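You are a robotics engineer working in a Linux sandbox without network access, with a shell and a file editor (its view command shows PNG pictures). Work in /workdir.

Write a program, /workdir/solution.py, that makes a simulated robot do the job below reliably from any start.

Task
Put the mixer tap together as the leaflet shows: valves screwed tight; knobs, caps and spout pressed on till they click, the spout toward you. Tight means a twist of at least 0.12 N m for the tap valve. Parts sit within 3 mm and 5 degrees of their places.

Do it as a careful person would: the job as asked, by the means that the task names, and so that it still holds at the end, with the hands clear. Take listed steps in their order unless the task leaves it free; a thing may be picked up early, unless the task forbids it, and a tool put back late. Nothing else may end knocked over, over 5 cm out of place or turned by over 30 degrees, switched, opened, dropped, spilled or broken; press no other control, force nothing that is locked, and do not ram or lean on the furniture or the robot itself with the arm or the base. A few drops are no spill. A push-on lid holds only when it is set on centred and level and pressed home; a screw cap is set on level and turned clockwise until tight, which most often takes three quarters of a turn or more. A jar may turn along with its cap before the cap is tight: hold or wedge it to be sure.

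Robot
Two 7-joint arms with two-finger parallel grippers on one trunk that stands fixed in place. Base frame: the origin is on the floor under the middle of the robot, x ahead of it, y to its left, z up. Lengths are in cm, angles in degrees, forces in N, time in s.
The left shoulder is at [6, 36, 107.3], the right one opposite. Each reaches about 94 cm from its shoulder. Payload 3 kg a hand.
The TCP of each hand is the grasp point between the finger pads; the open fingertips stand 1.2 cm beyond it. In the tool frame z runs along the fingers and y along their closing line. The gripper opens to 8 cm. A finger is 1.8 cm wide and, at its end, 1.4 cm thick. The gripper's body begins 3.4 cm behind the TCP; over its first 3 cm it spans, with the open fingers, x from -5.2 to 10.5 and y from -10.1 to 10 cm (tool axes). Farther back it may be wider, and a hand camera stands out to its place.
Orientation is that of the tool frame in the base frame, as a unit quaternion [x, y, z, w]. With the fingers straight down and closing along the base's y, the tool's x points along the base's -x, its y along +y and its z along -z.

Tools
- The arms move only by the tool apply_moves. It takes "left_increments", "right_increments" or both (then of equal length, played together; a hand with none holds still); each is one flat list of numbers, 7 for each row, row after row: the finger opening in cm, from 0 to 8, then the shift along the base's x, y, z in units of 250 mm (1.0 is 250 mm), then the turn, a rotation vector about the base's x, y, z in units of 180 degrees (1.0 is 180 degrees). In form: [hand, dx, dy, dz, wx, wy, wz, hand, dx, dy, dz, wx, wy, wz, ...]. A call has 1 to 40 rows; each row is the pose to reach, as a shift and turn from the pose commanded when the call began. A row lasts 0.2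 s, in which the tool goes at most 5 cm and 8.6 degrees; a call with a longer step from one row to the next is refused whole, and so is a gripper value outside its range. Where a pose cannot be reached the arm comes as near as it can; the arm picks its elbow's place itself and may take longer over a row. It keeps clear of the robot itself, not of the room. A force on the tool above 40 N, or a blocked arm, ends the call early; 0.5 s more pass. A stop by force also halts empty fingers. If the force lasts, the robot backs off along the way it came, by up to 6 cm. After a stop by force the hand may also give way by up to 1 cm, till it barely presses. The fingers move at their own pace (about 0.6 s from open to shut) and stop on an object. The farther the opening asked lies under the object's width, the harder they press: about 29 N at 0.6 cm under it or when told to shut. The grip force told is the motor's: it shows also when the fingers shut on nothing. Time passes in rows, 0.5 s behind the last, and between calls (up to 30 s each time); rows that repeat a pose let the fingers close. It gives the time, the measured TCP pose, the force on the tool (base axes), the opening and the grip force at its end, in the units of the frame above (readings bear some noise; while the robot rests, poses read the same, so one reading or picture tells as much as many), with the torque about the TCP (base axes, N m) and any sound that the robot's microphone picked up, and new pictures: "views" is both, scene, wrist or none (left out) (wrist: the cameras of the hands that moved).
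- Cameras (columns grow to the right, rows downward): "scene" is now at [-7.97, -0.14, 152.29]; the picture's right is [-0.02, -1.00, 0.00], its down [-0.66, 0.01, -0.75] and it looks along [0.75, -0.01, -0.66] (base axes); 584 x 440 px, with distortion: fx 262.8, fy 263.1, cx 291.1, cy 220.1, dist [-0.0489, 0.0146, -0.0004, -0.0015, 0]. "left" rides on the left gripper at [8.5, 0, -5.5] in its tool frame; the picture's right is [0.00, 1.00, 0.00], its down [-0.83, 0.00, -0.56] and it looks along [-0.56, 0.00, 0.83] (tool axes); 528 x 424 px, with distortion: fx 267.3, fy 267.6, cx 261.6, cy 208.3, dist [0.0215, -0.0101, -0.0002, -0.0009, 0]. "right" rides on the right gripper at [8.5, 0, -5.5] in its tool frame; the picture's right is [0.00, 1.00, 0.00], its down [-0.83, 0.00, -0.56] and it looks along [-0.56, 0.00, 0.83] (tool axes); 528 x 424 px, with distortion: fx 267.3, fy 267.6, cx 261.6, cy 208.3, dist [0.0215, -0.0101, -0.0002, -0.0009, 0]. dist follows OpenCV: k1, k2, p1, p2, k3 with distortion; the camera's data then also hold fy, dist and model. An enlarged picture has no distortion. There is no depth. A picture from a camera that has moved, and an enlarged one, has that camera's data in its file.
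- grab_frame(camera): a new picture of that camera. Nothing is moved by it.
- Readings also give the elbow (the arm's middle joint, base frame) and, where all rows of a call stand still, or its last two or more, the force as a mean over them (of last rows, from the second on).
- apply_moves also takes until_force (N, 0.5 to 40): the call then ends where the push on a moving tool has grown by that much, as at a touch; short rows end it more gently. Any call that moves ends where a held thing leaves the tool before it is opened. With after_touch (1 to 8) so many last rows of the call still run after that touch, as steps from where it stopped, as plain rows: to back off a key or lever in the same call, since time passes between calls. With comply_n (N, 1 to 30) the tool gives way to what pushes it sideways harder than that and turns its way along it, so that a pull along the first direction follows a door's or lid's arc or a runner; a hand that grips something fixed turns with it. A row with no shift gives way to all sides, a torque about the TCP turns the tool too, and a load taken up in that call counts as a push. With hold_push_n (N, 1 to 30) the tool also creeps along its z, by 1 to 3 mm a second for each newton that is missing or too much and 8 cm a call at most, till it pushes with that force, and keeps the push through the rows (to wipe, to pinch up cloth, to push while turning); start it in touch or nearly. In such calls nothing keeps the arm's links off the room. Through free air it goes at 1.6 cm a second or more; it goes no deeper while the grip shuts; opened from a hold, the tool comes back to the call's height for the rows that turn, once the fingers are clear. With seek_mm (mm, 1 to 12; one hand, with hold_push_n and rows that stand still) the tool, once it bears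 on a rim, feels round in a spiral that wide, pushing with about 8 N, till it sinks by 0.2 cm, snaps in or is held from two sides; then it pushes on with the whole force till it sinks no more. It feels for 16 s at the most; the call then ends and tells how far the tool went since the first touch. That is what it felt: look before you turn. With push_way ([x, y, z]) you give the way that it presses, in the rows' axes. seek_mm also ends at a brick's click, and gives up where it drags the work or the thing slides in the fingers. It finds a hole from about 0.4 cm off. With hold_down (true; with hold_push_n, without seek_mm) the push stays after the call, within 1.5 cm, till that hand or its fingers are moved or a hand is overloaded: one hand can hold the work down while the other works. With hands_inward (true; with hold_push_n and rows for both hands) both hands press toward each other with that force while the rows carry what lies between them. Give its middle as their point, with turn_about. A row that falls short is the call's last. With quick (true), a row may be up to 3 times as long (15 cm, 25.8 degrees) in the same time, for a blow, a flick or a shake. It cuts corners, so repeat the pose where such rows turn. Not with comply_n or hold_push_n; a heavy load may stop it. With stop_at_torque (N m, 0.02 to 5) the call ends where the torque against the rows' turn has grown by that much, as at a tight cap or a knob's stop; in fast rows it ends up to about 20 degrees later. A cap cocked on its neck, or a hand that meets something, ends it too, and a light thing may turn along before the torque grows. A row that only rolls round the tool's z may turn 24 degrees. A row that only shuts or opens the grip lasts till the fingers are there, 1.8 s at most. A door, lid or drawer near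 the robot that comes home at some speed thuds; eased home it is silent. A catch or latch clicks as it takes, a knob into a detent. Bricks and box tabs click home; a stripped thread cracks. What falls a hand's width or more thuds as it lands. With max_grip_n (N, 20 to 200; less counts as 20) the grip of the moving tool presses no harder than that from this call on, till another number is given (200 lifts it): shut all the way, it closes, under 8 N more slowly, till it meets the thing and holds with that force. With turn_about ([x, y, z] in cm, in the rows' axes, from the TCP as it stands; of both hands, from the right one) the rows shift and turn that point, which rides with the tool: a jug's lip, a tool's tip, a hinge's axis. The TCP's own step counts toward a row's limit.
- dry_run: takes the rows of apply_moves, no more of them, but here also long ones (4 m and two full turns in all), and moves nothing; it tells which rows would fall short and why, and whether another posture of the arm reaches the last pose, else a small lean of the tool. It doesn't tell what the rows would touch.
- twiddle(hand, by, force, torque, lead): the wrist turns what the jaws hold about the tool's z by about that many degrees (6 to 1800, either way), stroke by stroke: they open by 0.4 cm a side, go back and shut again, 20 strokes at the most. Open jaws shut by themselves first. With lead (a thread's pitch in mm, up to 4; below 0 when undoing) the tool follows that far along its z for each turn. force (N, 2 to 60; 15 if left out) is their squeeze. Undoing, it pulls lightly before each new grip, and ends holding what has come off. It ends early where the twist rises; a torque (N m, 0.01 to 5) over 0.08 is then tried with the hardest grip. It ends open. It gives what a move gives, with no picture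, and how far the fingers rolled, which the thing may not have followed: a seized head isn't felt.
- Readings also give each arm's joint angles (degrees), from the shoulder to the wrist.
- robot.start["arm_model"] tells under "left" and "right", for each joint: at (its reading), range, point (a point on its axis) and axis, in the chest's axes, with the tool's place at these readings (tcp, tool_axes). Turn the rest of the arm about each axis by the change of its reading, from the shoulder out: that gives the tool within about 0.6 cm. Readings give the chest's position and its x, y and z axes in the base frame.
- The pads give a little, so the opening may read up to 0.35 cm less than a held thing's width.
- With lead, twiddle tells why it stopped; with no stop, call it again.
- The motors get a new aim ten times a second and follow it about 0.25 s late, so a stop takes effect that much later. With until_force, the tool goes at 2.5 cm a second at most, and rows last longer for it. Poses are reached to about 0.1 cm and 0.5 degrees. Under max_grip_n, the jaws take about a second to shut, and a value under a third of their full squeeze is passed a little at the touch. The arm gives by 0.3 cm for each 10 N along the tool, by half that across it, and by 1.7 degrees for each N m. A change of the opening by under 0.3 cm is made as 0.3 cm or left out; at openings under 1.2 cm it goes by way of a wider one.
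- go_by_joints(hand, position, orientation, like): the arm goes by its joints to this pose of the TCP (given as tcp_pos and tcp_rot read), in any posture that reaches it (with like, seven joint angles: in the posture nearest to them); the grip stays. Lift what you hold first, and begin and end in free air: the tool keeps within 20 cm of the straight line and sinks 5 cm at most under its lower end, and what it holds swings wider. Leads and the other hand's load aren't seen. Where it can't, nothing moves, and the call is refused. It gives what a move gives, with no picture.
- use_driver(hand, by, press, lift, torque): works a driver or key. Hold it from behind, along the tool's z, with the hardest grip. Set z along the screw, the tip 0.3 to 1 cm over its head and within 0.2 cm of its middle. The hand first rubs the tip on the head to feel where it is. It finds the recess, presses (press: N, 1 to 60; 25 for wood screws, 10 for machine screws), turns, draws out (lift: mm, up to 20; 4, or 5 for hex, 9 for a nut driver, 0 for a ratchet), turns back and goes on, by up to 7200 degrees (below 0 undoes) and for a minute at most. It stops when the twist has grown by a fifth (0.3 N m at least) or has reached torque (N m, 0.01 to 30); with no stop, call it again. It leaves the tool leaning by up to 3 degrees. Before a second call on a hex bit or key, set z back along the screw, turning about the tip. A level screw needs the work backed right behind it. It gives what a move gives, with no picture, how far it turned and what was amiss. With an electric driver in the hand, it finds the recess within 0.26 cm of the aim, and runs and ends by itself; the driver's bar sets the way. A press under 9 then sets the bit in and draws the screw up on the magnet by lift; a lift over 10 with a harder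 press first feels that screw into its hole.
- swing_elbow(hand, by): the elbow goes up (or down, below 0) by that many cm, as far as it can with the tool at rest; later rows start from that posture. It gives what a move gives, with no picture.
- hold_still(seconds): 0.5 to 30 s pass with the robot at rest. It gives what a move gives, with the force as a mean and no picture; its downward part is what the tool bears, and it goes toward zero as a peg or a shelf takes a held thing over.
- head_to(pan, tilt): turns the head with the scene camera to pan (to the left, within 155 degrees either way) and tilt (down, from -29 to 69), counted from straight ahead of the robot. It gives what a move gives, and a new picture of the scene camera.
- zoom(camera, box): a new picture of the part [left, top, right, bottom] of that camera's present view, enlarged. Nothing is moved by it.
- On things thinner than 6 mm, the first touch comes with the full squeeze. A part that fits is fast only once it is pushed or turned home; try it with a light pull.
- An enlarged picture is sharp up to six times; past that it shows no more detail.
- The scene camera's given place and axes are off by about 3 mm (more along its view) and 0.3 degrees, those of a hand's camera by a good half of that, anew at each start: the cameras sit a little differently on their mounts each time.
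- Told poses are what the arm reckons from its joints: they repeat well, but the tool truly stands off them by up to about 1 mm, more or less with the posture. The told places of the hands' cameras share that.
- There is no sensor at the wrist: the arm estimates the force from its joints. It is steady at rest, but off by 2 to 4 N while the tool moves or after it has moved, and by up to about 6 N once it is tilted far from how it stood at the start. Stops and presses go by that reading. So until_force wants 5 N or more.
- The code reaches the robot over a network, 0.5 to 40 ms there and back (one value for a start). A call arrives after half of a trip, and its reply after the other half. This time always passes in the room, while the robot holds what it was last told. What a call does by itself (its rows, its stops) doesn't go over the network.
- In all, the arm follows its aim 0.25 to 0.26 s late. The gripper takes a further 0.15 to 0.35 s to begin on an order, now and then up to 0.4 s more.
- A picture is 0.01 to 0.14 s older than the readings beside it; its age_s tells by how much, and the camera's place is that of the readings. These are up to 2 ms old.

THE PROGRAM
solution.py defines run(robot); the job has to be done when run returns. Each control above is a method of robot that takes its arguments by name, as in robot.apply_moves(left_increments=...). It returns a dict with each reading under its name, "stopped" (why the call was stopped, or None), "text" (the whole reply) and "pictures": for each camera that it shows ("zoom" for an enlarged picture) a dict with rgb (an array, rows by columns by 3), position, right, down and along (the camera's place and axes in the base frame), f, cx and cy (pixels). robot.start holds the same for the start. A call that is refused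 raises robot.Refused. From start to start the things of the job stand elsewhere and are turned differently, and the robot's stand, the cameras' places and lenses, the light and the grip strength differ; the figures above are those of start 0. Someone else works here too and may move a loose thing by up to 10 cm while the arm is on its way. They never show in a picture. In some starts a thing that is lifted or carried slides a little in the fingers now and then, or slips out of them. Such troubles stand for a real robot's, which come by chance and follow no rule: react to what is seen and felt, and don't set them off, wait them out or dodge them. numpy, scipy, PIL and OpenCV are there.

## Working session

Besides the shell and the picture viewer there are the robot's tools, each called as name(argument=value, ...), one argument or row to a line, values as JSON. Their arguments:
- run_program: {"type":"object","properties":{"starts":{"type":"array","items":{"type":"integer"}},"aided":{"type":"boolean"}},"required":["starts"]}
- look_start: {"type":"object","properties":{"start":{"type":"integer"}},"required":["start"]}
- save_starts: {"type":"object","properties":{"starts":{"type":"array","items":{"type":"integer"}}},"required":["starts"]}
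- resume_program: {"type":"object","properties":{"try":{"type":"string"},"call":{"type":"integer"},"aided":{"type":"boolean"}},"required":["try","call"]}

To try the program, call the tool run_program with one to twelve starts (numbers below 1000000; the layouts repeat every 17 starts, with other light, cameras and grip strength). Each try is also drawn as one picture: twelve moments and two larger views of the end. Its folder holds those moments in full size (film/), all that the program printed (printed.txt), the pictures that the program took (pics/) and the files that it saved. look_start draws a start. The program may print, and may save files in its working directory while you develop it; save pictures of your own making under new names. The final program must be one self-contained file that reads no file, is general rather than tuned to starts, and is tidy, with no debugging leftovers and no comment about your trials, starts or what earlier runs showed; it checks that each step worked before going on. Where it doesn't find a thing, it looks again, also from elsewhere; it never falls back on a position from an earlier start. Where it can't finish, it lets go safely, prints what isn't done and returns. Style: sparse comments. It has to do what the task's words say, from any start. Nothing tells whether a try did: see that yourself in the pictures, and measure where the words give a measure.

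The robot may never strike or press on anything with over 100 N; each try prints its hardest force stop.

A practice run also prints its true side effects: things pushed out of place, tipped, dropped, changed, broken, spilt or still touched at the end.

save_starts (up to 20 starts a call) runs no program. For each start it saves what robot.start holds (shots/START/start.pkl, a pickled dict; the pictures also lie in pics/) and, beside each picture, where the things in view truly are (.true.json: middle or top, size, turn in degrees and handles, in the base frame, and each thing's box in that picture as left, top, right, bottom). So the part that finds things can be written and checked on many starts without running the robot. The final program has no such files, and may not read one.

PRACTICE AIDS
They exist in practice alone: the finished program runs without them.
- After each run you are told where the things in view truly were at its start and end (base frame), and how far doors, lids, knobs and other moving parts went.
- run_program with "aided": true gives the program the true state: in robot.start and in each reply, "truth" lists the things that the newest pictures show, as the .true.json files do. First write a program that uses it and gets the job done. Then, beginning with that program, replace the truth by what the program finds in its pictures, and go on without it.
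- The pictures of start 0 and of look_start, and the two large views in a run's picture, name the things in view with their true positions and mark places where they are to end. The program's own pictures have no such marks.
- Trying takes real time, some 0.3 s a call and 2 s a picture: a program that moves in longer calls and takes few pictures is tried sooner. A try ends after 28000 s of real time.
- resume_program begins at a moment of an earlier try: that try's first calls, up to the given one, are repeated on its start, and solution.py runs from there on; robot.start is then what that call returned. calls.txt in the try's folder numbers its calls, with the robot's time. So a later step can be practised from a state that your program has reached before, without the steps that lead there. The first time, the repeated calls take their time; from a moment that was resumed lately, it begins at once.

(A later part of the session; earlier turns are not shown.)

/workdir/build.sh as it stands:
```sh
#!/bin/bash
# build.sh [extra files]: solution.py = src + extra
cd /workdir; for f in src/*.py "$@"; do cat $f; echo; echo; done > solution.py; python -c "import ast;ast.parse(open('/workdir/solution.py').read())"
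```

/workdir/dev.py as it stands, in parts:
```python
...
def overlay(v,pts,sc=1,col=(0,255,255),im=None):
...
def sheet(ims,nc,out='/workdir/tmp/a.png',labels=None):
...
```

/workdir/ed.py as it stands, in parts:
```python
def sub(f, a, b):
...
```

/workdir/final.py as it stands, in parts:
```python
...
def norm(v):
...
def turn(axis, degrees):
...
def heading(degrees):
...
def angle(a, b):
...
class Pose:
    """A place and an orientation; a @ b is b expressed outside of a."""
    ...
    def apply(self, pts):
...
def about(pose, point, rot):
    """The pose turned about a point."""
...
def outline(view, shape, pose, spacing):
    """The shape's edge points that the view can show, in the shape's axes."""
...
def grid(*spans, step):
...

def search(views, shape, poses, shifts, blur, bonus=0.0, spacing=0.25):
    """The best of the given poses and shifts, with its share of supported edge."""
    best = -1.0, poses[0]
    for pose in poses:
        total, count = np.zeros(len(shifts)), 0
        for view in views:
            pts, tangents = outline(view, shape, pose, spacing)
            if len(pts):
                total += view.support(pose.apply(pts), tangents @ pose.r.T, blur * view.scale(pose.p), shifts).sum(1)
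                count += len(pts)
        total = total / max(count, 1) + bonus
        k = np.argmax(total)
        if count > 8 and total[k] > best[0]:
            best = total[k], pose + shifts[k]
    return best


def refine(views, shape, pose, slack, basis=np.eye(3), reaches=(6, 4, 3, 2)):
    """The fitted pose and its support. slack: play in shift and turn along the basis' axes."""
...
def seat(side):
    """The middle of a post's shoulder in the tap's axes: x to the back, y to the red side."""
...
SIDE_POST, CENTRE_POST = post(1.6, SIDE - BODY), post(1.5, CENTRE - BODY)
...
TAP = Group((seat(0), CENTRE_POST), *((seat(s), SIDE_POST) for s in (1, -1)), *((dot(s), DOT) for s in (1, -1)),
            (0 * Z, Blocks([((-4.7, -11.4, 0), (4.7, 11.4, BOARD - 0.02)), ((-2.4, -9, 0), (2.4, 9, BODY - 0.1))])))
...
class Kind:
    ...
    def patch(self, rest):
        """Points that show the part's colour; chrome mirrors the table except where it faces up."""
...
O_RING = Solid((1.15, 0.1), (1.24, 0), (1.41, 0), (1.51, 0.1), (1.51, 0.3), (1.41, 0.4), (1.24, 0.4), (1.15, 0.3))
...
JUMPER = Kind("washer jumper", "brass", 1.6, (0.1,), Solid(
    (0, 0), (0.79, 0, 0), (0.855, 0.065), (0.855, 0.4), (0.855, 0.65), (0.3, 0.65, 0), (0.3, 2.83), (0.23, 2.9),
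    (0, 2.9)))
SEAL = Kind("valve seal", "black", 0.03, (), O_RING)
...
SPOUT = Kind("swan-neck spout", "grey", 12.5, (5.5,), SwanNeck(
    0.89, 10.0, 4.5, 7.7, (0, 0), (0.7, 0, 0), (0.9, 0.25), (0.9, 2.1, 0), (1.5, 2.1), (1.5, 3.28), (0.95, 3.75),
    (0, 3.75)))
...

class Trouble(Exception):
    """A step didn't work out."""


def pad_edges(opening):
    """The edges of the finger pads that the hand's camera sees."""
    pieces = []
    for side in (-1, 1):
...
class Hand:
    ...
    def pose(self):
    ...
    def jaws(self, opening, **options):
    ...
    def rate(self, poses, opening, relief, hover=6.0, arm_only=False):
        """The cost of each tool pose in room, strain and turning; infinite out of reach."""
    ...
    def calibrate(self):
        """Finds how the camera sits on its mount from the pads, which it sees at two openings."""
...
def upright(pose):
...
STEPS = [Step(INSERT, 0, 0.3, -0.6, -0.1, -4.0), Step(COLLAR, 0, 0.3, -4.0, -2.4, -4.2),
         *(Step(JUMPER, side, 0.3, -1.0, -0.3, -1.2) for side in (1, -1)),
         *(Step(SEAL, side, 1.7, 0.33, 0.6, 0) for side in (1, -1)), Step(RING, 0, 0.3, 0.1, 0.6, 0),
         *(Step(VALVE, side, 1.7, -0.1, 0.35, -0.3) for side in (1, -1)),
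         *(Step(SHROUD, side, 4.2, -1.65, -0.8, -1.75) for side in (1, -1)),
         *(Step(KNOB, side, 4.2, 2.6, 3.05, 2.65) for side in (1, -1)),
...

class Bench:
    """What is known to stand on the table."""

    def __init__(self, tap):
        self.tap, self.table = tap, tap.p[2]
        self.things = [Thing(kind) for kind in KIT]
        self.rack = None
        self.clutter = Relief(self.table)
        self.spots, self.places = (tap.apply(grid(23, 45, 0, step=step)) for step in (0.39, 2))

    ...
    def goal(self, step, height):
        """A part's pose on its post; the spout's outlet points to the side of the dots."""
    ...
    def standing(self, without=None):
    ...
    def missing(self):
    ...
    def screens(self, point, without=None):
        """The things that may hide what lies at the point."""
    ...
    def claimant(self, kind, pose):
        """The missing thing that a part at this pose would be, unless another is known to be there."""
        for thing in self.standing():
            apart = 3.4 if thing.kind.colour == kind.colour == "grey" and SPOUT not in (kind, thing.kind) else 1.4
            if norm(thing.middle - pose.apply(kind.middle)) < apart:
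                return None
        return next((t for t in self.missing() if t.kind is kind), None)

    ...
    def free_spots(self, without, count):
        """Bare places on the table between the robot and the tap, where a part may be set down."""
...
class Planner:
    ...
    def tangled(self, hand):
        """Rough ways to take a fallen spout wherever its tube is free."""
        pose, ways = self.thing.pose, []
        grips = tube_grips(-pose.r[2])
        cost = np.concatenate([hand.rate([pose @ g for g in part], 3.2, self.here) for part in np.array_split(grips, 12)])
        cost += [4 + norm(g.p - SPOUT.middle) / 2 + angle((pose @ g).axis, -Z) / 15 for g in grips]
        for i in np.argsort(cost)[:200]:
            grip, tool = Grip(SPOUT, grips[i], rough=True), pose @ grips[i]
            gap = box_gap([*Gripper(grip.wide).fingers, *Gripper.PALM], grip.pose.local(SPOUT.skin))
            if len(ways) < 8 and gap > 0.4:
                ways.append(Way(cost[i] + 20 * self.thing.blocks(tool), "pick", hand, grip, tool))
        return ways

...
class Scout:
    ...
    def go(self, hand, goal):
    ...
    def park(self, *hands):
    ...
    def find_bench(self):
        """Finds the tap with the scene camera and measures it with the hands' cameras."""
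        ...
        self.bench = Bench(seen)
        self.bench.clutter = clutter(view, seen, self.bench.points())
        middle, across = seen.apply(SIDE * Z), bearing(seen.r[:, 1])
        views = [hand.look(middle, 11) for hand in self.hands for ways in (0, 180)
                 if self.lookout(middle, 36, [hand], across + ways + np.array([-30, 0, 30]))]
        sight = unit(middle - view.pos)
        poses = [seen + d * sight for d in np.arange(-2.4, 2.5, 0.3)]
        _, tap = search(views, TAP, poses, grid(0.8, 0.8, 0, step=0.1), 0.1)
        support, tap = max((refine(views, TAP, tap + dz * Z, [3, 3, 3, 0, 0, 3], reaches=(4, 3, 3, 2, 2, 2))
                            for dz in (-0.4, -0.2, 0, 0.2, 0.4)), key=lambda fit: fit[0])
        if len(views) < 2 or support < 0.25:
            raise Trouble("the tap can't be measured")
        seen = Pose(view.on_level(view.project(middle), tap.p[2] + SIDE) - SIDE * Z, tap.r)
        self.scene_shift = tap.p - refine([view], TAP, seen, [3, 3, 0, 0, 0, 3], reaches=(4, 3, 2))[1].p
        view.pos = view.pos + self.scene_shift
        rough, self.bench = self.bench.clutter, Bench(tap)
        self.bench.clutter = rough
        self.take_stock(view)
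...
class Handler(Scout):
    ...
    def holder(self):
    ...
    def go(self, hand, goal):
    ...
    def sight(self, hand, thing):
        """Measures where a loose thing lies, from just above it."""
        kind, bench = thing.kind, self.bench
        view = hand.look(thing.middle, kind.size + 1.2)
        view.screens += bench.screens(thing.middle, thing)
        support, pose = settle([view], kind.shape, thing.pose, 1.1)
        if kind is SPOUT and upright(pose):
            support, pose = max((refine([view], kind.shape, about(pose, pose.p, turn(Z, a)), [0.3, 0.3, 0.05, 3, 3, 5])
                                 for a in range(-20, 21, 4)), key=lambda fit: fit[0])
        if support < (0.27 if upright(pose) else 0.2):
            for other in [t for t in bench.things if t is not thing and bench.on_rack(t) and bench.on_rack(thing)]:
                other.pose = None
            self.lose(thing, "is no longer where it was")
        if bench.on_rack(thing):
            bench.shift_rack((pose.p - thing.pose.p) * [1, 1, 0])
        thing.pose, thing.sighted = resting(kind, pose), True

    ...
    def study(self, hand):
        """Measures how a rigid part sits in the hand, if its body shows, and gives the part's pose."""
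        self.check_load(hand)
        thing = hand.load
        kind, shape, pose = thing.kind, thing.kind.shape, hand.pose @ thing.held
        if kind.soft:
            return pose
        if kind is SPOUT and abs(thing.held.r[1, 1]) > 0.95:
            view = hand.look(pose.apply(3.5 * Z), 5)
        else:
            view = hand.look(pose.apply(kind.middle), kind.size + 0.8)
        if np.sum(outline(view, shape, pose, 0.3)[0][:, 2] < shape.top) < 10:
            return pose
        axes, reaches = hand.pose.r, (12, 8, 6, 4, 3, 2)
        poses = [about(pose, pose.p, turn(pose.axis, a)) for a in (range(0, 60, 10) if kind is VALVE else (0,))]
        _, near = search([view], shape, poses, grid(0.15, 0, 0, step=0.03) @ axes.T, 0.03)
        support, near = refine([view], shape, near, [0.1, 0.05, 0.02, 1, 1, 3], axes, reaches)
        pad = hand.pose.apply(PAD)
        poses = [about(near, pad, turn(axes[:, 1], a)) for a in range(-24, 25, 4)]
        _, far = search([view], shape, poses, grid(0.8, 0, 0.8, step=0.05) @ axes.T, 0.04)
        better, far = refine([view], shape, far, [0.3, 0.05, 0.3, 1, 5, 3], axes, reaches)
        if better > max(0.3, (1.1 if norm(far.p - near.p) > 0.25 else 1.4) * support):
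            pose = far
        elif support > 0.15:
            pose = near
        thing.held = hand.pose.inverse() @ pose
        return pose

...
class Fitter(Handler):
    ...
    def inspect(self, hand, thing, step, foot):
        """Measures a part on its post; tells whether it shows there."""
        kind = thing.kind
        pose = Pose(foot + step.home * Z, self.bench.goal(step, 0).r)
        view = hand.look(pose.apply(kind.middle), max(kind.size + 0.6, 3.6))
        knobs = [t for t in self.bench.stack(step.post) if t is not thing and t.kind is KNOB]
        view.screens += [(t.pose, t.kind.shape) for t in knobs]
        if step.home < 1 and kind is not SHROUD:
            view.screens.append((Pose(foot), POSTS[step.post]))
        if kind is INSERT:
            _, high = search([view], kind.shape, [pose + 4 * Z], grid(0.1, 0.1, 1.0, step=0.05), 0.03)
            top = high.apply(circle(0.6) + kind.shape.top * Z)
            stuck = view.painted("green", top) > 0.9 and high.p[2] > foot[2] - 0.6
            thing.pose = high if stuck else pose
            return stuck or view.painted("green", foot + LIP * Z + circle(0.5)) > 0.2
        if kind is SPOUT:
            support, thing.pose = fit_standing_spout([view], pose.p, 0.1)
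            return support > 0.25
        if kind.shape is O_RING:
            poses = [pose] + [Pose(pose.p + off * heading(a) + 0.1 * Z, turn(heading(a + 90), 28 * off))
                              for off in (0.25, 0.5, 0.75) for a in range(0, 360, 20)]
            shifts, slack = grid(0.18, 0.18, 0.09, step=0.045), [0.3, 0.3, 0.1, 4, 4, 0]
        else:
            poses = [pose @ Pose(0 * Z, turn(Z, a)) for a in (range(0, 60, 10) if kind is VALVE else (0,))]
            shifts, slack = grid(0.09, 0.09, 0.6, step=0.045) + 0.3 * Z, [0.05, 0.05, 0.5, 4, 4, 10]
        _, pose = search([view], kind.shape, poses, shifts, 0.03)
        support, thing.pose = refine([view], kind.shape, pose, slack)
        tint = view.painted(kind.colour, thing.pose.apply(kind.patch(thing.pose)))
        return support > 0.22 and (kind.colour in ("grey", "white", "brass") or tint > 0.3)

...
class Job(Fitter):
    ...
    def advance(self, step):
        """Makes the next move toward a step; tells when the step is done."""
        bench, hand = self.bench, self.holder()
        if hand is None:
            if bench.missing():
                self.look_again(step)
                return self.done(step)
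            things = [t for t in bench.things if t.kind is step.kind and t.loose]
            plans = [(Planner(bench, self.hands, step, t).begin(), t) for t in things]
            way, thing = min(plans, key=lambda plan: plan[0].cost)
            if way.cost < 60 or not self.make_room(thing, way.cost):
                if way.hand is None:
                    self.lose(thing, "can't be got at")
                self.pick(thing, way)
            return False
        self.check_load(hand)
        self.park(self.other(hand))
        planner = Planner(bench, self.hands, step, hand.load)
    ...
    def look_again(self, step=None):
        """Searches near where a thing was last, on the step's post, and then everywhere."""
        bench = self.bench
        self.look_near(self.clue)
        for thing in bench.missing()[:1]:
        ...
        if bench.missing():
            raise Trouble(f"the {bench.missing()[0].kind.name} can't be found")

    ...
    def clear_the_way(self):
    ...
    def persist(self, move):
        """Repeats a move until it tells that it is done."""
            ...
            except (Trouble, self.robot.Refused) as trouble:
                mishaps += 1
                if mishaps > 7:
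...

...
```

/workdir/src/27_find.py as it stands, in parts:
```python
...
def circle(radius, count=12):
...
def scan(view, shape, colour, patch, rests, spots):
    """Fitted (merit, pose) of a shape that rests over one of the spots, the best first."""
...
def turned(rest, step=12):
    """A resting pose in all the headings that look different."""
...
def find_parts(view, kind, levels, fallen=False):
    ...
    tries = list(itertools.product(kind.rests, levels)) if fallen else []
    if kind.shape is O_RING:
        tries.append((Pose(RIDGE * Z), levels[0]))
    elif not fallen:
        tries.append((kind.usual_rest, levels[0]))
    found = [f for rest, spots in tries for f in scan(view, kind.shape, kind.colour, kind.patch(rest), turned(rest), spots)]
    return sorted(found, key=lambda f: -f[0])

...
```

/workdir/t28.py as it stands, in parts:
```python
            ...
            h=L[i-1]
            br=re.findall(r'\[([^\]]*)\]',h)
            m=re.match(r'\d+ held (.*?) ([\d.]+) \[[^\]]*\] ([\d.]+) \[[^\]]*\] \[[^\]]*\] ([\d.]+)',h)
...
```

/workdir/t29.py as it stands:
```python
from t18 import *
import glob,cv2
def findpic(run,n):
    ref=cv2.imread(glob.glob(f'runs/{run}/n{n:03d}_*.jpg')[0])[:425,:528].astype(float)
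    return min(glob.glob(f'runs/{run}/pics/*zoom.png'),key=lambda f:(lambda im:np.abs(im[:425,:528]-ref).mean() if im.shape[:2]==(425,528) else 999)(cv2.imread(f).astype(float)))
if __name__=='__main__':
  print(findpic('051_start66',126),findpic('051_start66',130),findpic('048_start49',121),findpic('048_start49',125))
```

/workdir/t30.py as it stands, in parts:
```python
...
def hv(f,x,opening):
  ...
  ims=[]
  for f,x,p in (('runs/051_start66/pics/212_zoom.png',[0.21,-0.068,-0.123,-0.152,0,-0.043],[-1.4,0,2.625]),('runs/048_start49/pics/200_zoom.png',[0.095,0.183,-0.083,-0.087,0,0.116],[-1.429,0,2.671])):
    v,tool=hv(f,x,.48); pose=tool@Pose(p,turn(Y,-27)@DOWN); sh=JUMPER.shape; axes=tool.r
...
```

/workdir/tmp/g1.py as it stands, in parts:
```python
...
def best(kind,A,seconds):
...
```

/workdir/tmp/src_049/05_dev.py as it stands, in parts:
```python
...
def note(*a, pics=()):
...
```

View /workdir/tmp/a.png

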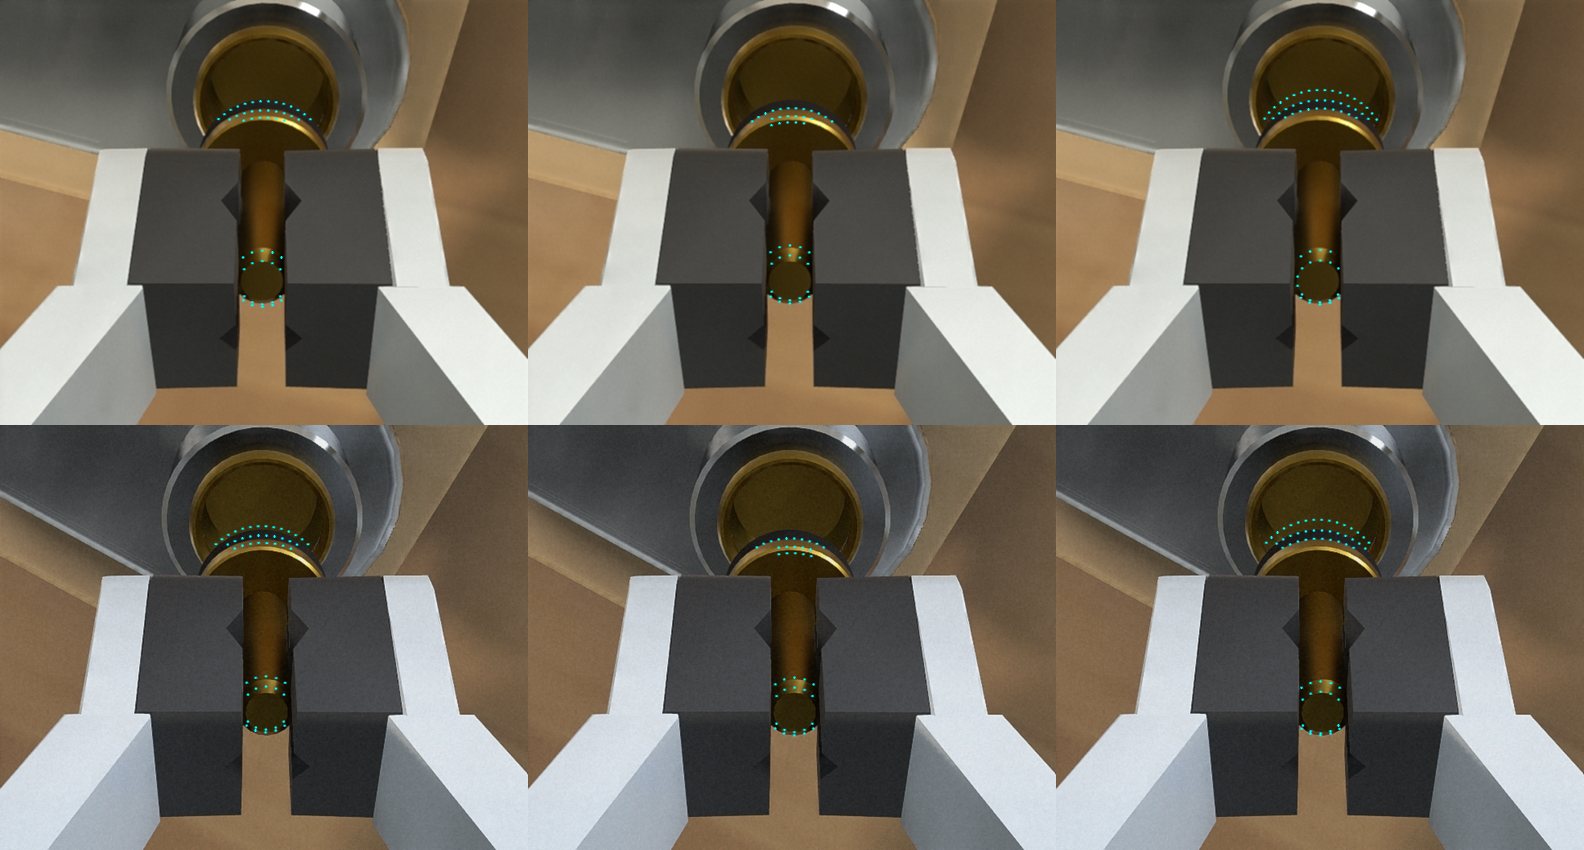

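```bash
cd /workdir && cat ed.py && cat > t31.py <<'EOF'
from t30 import *
from t29 import findpic
import re,glob
def arr(s): return np.array([float(x) for x in s.split()])
ims=[]
for run in ['051_start66']+[r[5:] for r in sorted(glob.glob('runs/04[89]*'))]:
    L=open(f'runs/{run}/notes.txt').read().split('\n')
    M={l.split()[2]:arr(re.findall(r'\[([^\]]*)\]',l)[0]) for l in L[:2]}
    l=next(l for l in L if re.match(r'\d+ tap ',l)); br=re.findall(r'\[([^\]]*)\]',l); yaw=float(re.search(r'\] (-?[\d.]+) \[',l[l.index(br[1]):])[1]); tap=Pose(arr(br[1]),turn(Z,yaw))
    hand=None
    for l in L:
        m=re.match(r"\d+ plan washer jumper \S+ \('(\w+)'",l)
        if m: hand=m[1]
        if 'after washer jumper' in l:
            f=findpic(run,int(l.split()[0])); v,tool=hv(f,M[hand],1.7)
            post=min((tap@Pose(seat(s)) for s in (1,-1)),key=lambda p:norm(p.p-tool.p))
            _,post=search([v],SIDE_POST,[post],grid(.3,.3,0,step=.03),.03); _,post=refine([v],SIDE_POST,post,[1,1,.03,0,0,0])
            v.screens.append((post,SIDE_POST)); pose=Pose(post.p-1.2*Z); out=[]
            t0=time.time()
            for poses in ([pose],[about(pose,pose.p+.3*Z,turn(heading(a),t)) for t in (9,14,19) for a in range(0,360,20)]):
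                s0,p=search([v],JUMPER.shape,poses,grid(.09,.09,.6,step=.045)+.3*Z,.03); s,p=refine([v],JUMPER.shape,p,[.05,.05,.5,4,4,10])
                out.append(f'{s0:.2f} {s:.2f} tilt {angle(p.axis,Z):.0f} dz {p.p[2]-pose.p[2]:.2f}')
            print(run,l.split()[0],l.split()[-1],' | '.join(out),round(time.time()-t0,1),flush=True)
            if run=='051_start66': ims.append(overlay(v,p.apply(outline(v,JUMPER.shape,p,.1)[0])))
sheet(ims,2)
EOF
timeout 550 python t31.py
```

```text
def sub(f, a, b):
    f = f if '/' in f else [g for g in __import__('glob').glob(f'/workdir/src/{f}*')][0]
    s = open(f).read()
    assert s.count(a) == 1, (f, s.count(a), a)
    open(f, 'w').write(s.replace(a, b))
def between(f, a, b, new):
    f = f if '/' in f else [g for g in __import__('glob').glob(f'/workdir/src/{f}*')][0]
    s = open(f).read(); i = s.index(a); j = s.index(b, i + 1) if b else len(s)
    open(f, 'w').write(s[:i] + new + s[j:])
051_start66 119 0 0.53 0.57 tilt 1 dz -0.01 | 0.36 0.38 tilt 12 dz 0.69 0.5
051_start66 130 19 0.37 0.44 tilt 0 dz -0.23 | 0.52 0.52 tilt 18 dz 0.22 0.6
048_start46 88 0 0.43 0.47 tilt 0 dz -0.21 | 0.32 0.42 tilt 13 dz -0.17 0.6
048_start46 112 0 0.51 0.58 tilt 0 dz -0.33 | 0.44 0.49 tilt 13 dz -0.35 0.4
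048_start47 85 0 0.49 0.55 tilt 0 dz -0.12 | 0.31 0.39 tilt 9 dz 0.55 0.4
048_start47 99 0 0.51 0.52 tilt 1 dz -0.11 | 0.35 0.34 tilt 8 dz -0.30 0.4
048_start48 101 0 0.39 0.44 tilt 1 dz -0.01 | 0.30 0.35 tilt 11 dz 0.53 0.5
048_start48 117 0 0.46 0.49 tilt 1 dz -0.01 | 0.34 0.34 tilt 14 dz 0.81 0.5
048_start49 109 0 0.54 0.56 tilt 0 dz -0.02 | 0.34 0.35 tilt 10 dz 0.60 0.5
048_start49 125 0 0.42 0.47 tilt 0 dz -0.33 | 0.39 0.46 tilt 9 dz -0.36 0.6
048_start58 97 0 0.51 0.58 tilt 1 dz -0.16 | 0.38 0.44 tilt 10 dz -0.16 0.4
048_start58 113 0 0.40 0.40 tilt 0 dz 0.13 | 0.32 0.38 tilt 6 dz 0.64 0.5
048_start61 93 0 0.48 0.54 tilt 1 dz -0.04 | 0.36 0.36 tilt 11 dz 0.73 0.5
048_start61 103 0 0.48 0.58 tilt 1 dz -0.23 | 0.38 0.39 tilt 14 dz 0.64 0.5
049_start50 74 0 0.52 0.54 tilt 0 dz -0.13 | 0.39 0.43 tilt 12 dz -0.12 0.4
049_start50 88 0 0.44 0.52 tilt 1 dz -0.09 | 0.34 0.39 tilt 9 dz -0.05 0.5
049_start51 97 0 0.45 0.48 tilt 1 dz -0.04 | 0.35 0.42 tilt 13 dz -0.17 0.7
049_start51 111 0 0.44 0.53 tilt 1 dz -0.11 | 0.33 0.40 tilt 13 dz -0.11 0.5
049_start52 74 0 0.51 0.57 tilt 0 dz -0.17 | 0.36 0.46 tilt 13 dz -0.13 0.4
049_start52 86 0 0.41 0.56 tilt 0 dz -0.14 | 0.32 0.30 tilt 13 dz -0.12 0.5
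049_start53 93 0 0.48 0.52 tilt 0 dz -0.05 | 0.35 0.37 tilt 10 dz 0.61 0.2
049_start53 103 0 0.48 0.57 tilt 1 dz -0.21 | 0.35 0.38 tilt 7 dz 0.40 0.3
049_start54 100 0 0.56 0.57 tilt 0 dz -0.16 | 0.34 0.39 tilt 12 dz 0.63 0.4
049_start54 110 0 0.53 0.58 tilt 0 dz -0.05 | 0.35 0.35 tilt 9 dz 0.54 0.5
049_start56 95 0 0.50 0.57 tilt 0 dz -0.09 | 0.40 0.45 tilt 10 dz -0.10 0.4
049_start56 109 0 0.44 0.51 tilt 1 dz -0.21 | 0.39 0.34 tilt 13 dz 0.65 0.4
```

```bash
cd /workdir && cat > e1.py <<'EOF'
from ed import *
sub('80','''        axes, reaches = hand.pose.r, (12, 8, 6, 4, 3, 2)
''','''        axes = hand.pose.r

        def fitted(rough, slack):
            return best(refine([view], shape, rough, slack, axes, r) for r in ((4, 3, 2), (12, 8, 6, 4, 3, 2)))

''')
sub('80','support, near = refine([view], shape, near, [0.1, 0.05, 0.02, 1, 1, 3], axes, reaches)','support, near = fitted(near, [0.1, 0.05, 0.02, 1, 1, 3])')
sub('80','better, far = refine([view], shape, far, [0.3, 0.05, 0.3, 1, 5, 3], axes, reaches)','better, far = fitted(far, [0.3, 0.05, 0.3, 1, 5, 3])')
sub('80','if better > max(0.3, (1.1 if','if better > max(0.4, (1.1 if')
EOF
python e1.py; grep -n "key=lambda fit: fit\[0\]\|key=lambda b: b\[0\]\|\bbest\b" src/*.py | cut -c1-170; sed -n 139,175p runs/051_start66/notes.txt | cut -c1-200; grep -n "found valve seal\|found spout ring" runs/051_start66/notes.txt
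```

```text
src/22_fit.py:14:    """The best of the given poses and shifts, with its share of supported edge."""
src/22_fit.py:15:    best = -1.0, poses[0]
src/22_fit.py:25:        if count > 8 and total[k] > best[0]:
src/22_fit.py:26:            best = total[k], pose + shifts[k]
src/22_fit.py:27:    return best
src/27_find.py:13:    best = 0.3, None
src/27_find.py:25:            best = max(best, refine([view], TAP, pose, [3, 3, 3, 0, 0, 3], reaches=(4, 3, 2)), key=lambda b: b[0])
src/27_find.py:26:    return best[1]
src/27_find.py:43:    """Fitted (merit, pose) of a shape that rests over one of the spots, the best first."""
src/27_find.py:145:    support, pose = max(fits, key=lambda fit: fit[0])
src/27_find.py:164:    support, rough = max(fits, key=lambda fit: fit[0])
src/27_find.py:172:    support, pose = max(fits, key=lambda fit: fit[0])
src/60_bench.py:116:        """Places at which the view may show missing things, as (merit, kind, pose), the best first."""
src/70_plan.py:21:        """For each pose of the part the best way to have it there with this grip."""
src/70_plan.py:104:            best = np.argsort(cost)[:80]
src/70_plan.py:106:                cost[best] += np.minimum(hand.rate([tools[i] for i in best], 0, self.here, arm_only=True), 150)
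src/70_plan.py:107:                best = best[np.argsort(cost[best])]
src/70_plan.py:108:            tries = np.repeat(tries[best[:20]], 15, axis=0)
src/70_plan.py:111:        tool, rough = tools[best[0]], not upright(self.thing.pose)
src/70_plan.py:114:        grip.wide = openings[best[0]]
src/70_plan.py:115:        note("wedged", hand.name, cost[best[0]], tries[0], openings[best[0]])
src/70_plan.py:116:        return Way(cost[best[0]] + grip.cost, "pick", hand, grip, tool)
src/70_plan.py:180:        best, picks = cheapest([]), self.picks()
src/70_plan.py:183:                if way.cost < best.cost:
src/70_plan.py:184:                    best = cheapest([best, way._replace(cost=way.cost + follow(way.hand, way.grip).cost)])
src/70_plan.py:185:            if self.needless(best.cost):
src/70_plan.py:187:        return best
src/70_plan.py:190:        """The best way to have the open jaws on either side of a ring, closing along a direction."""
src/70_plan.py:201:        """Poses of the giving hand, low over bare table, at which the other can take the part; the best first."""
src/75_scout.py:97:                            for dz in (-0.4, -0.2, 0, 0.2, 0.4)), key=lambda fit: fit[0])
src/80_job.py:42:                                 for a in range(-20, 21, 4)), key=lambda fit: fit[0])
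src/80_job.py:149:            return best(refine([view], shape, rough, slack, axes, r) for r in ((4, 3, 2), (12, 8, 6, 4, 3, 2)))
139 TROUBLE the valve seal slipped out of the hand
140 hunt [61.47  -0.743 74.018] ['valve seal']
141 maybe valve seal 0.417 [ 53.91  -12.727  74.218] [-0.  0.  1.]
142 fly left True 3.0 [ 67.  25. -27.  83.  11.  76.  -1.] [  45.   25.   -0.   80.   -0.   74. -155.]
143 flown [  46.   25.   -0.   80.   -0.   74. -154.]
144 fallen valve seal 0.399 [ 54.779 -11.911  76.494] 0.0 TRUE d[ 0.02  0.01 -0.09] tilt 0
145 hunt [65.712  6.329 74.018] ['valve seal']
146 fly left True 3.0 [  48.    1.  -17.  120.  -20.   39. -136.] [-35. -30.  -0. 142.   0.  67.   0.]
147 flown [-34. -30.  -0. 142.  -0.  67.   1.]
148 maybe valve seal 0.351 [ 56.472 -12.356  74.22 ] [-0.  0.  1.]
149 fly left True 3.0 [-34. -30.  -0. 143.  -0.  67.   1.] [44. 26.  0. 78.  0. 77.  4.]
150 flown [42. 26.  2. 78. -1. 77.  5.]
151 fly left True 3.0 [  19.   32.   34.   74.  -19.   78. -147.] [ 37.  24.   1.  82.  11.  73. -85.]
152 flown [ 35.  24.   3.  81.  10.  73. -85.]
153 fallen valve seal 0.422 [ 54.799 -11.937  76.511] 0.0 TRUE d[ 0.    0.04 -0.11] tilt 0
154 hunt [ 57.23  -13.471  74.018] ['valve seal']
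155 maybe valve seal 0.309 [ 54.366 -11.228  74.218] [-0.  0.  1.]
156 fallen valve seal 0.418 [ 54.796 -11.91   76.518] 0.0 TRUE d[ 0.    0.01 -0.12] tilt 0
157 hunt [65.712  6.329 74.018] ['valve seal']
158 hunt [74.195 17.645 74.018] ['valve seal']
159 fly left True 3.0 [  36.   13.  -15.  104.  -22.   50. -116.] [  43.  -18.    2.  140.  -25.   43. -119.]
160 flown [  43.  -18.    2.  140.  -25.   43. -119.]
161 hunt [48.742  3.498 74.018] ['valve seal']
162 fly left True 3.0 [  41.  -18.    4.  139.  -24.   43. -120.] [ 32.  30.  -2.  74. -25.  77. -84.]
163 flown [ 32.  30.  -3.  74. -24.  77. -85.]
164 hunt [74.196 11.988 74.018] ['valve seal']
165 hunt [78.434 36.03  74.018] ['valve seal']
166 hunt [61.466 21.885 74.018] ['valve seal']
167 hunt [69.957 -9.226 74.018] ['valve seal']
168 fly left True 3.0 [   6.   22.   34.   96.  -22.   41. -160.] [  16.   13.   -1.  106.  -10.   38. -158.]
169 flown [  16.   13.   -1.  106.  -10.   38. -158.]
170 hunt [78.437 19.06  74.018] ['valve seal']
171 hunt [65.711 11.986 74.018] ['valve seal']
172 hunt [95.408 16.234 74.018] ['valve seal']
173 TROUBLE the valve seal can't be found
174 hunt [61.47  -0.743 74.018] ['valve seal']
175 maybe valve seal 0.417 [ 53.903 -12.828  74.217] [-0.  0.  1.]
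20:20 found spout ring 0.576 [ 58.562 -15.088  76.218] [-0.  0.  1.]
22:22 found valve seal 0.575 [50.688 -8.817 76.218] [-0. -0.  1.]
25:25 found valve seal 0.552 [ 54.592 -11.95   76.218] [-0. -0.  1.]
```

```bash
cd /workdir && cat > e2.py <<'EOF'
from ed import *
sub('22','''def search(views, shape''','''def best_fit(fits):
    return max(fits, key=lambda fit: fit[0])


def search(views, shape''')
sub('80','return best(refine','return best_fit(refine')
sub('80','''max((refine([view], kind.shape, about(pose, pose.p, turn(Z, a)), [0.3, 0.3, 0.05, 3, 3, 5])
                                 for a in range(-20, 21, 4)), key=lambda fit: fit[0])''','''best_fit(refine([view], kind.shape, p, [0.3, 0.3, 0.05, 3, 3, 5]) for p in poses)''')
sub('80','''        if kind is SPOUT and upright(pose):
            support''','''        if kind is SPOUT and upright(pose):
            poses = [about(pose, pose.p, turn(Z, a)) for a in range(-20, 21, 4)]
            support''')
sub('75','''max((refine(views, TAP, tap + dz * Z, [3, 3, 3, 0, 0, 3], reaches=(4, 3, 3, 2, 2, 2))
                            for dz in (-0.4, -0.2, 0, 0.2, 0.4)), key=lambda fit: fit[0])''','''best_fit(refine(views, TAP, tap + dz * Z, [3, 3, 3, 0, 0, 3], reaches=(4, 3, 3, 2, 2, 2))
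                                for dz in (-0.4, -0.2, 0, 0.2, 0.4))''')
sub('27','best = max(best, refine([view], TAP, pose, [3, 3, 3, 0, 0, 3], reaches=(4, 3, 2)), key=lambda b: b[0])','best = best_fit([best, refine([view], TAP, pose, [3, 3, 3, 0, 0, 3], reaches=(4, 3, 2))])')
s=open('src/27_find.py').read().replace('max(fits, key=lambda fit: fit[0])','best_fit(fits)'); open('src/27_find.py','w').write(s)
sub('27','''    found = [f for rest, spots in tries for f in scan(view, kind.shape, kind.colour, kind.patch(rest), turned(rest), spots)]
''','''    found = [fit for rest, spots in tries
             for fit in scan(view, kind.shape, kind.colour, kind.patch(rest), turned(rest), spots)]
''')
sub('70','''        cost = np.concatenate([hand.rate([pose @ g for g in part], 3.2, self.here) for part in np.array_split(grips, 12)])
''','''        cost = np.concatenate([hand.rate([pose @ g for g in lot], 3.2, self.here) for lot in np.array_split(grips, 12)])
''')
sub('85','''        _, pose = search([view], kind.shape, poses, shifts, 0.03)
        support, thing.pose = refine([view], kind.shape, pose, slack)
''','''        fits = [search([view], kind.shape, poses, shifts, 0.03)]
        if kind is JUMPER:
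            cocked = [about(pose, pose.p + 0.3 * Z, turn(axis, tilt)) for tilt in (9, 14, 19) for axis in circle(1, 18)]
            fits.append(search([view], kind.shape, cocked, shifts, 0.03, -0.06))
        support, thing.pose = refine([view], kind.shape, best_fit(fits)[1], slack)
''')
# stacked rings
sub('60','''            if norm(thing.middle - pose.apply(kind.middle)) < apart:
''','''            if norm(thing.middle - pose.apply(kind.middle)) < apart and not lies_on(kind, pose, thing):
''')
sub('60','''class Bench:
''','''def lies_on(kind, pose, thing):
    """Whether a part at this pose is a ring that lies on the thing, another loose ring."""
    offset = pose.apply(kind.middle) - thing.middle
    return kind.shape is thing.kind.shape is O_RING and thing.loose and norm(offset) < 2.5 and offset[2] > 0.2


class Bench:
''')
sub('90','''            things = [t for t in bench.things if t.kind is step.kind and t.loose]
''','''            things = [t for t in bench.things if t.kind is step.kind and t.loose]
            things = [t for t in things if not any(lies_on(other.kind, other.pose, t) for other in things)]
''')
sub('80','''        if kind.shape is O_RING:
            tool += (0.1''','''        if kind.shape is O_RING and not any(lies_on(kind, thing.pose, t) for t in self.bench.standing()):
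            tool += (0.1''')
sub('40','''class Trouble(Exception):
    """A step didn't work out."""
''','''class Trouble(Exception):
    """A step didn't work out."""


class NotFound(Trouble):
    """A search of the whole table came to nothing."""
''')
sub('90','''raise Trouble(f"the {bench.missing()[0].kind.name} can't be found")''','''raise NotFound(f"the {bench.missing()[0].kind.name} can't be found")''')
sub('90','mishaps += 1','mishaps += 3 if isinstance(trouble, NotFound) else 1')
EOF
python e2.py && cat > x12.py <<'EOF'
# experiments: seal dropped on seal; spout dropped over the bare table
import os
_RNG = np.random.default_rng(int.from_bytes(os.urandom(4), 'little'))
def _drop(self, hand):
    t = hand.load
    hand.jaws(max(hand.opening, 2.2 * t.kind.soft) + 1.6); hand.jaws(0); hand.dropped = True
    note("DROP", t.kind.name, (hand.pose @ t.held).p)
def _grab(self, step):
    self.persist(lambda: self.advance(step) or self.holder())
    return self.holder()
def _assemble(self):
    for hand in self.hands:
        hand.calibrate()
        hand.grip = 8.0
    self.park(*self.hands)
    self.find_bench()
    self.clue = self.bench.tap.p
    self.clear_the_way()
    b = self.bench
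    for step in STEPS:
        if step is STEPS[4]:
            hand = _grab(self, step)
            other = next(t for t in b.standing() if t.kind is SEAL)
            off = _RNG.uniform(0.1, 1.3) * heading(_RNG.uniform(0, 360)); note("offset", off)
            self.go(hand, hand.pose + (other.pose.p + off + 2.5 * Z - (hand.pose @ hand.load.held).p))
            _drop(self, hand)
        if step.kind is SPOUT:
            hand = _grab(self, step)
            here = (hand.pose @ hand.load.held).p
            spot = min(b.free_spots(hand.load, 6), key=lambda s: norm((s - (here + b.tap.p) / 2)[:2]))
            self.go(hand, hand.pose + (spot + 6 * Z - here))
            _drop(self, hand)
        try:
            self.persist(lambda: self.advance(step))
        except Trouble as e:
            if step.kind is not SEAL or self.holder(): raise
            note("GIVEUP", e)
            t = next(t for t in b.things if t.kind is SEAL and t.loose); t.step, t.pose = step, b.goal(step, step.home)
Job.assemble = _assemble
EOF
./build.sh x12.py && python -c "import solution" && python mkfinal.py
```

```text
undefined: []
never used: ['run']
attrs never read: []
unused in edges {'spacing', 'eye'}
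long: []
2621 lines; suspicious: []
```

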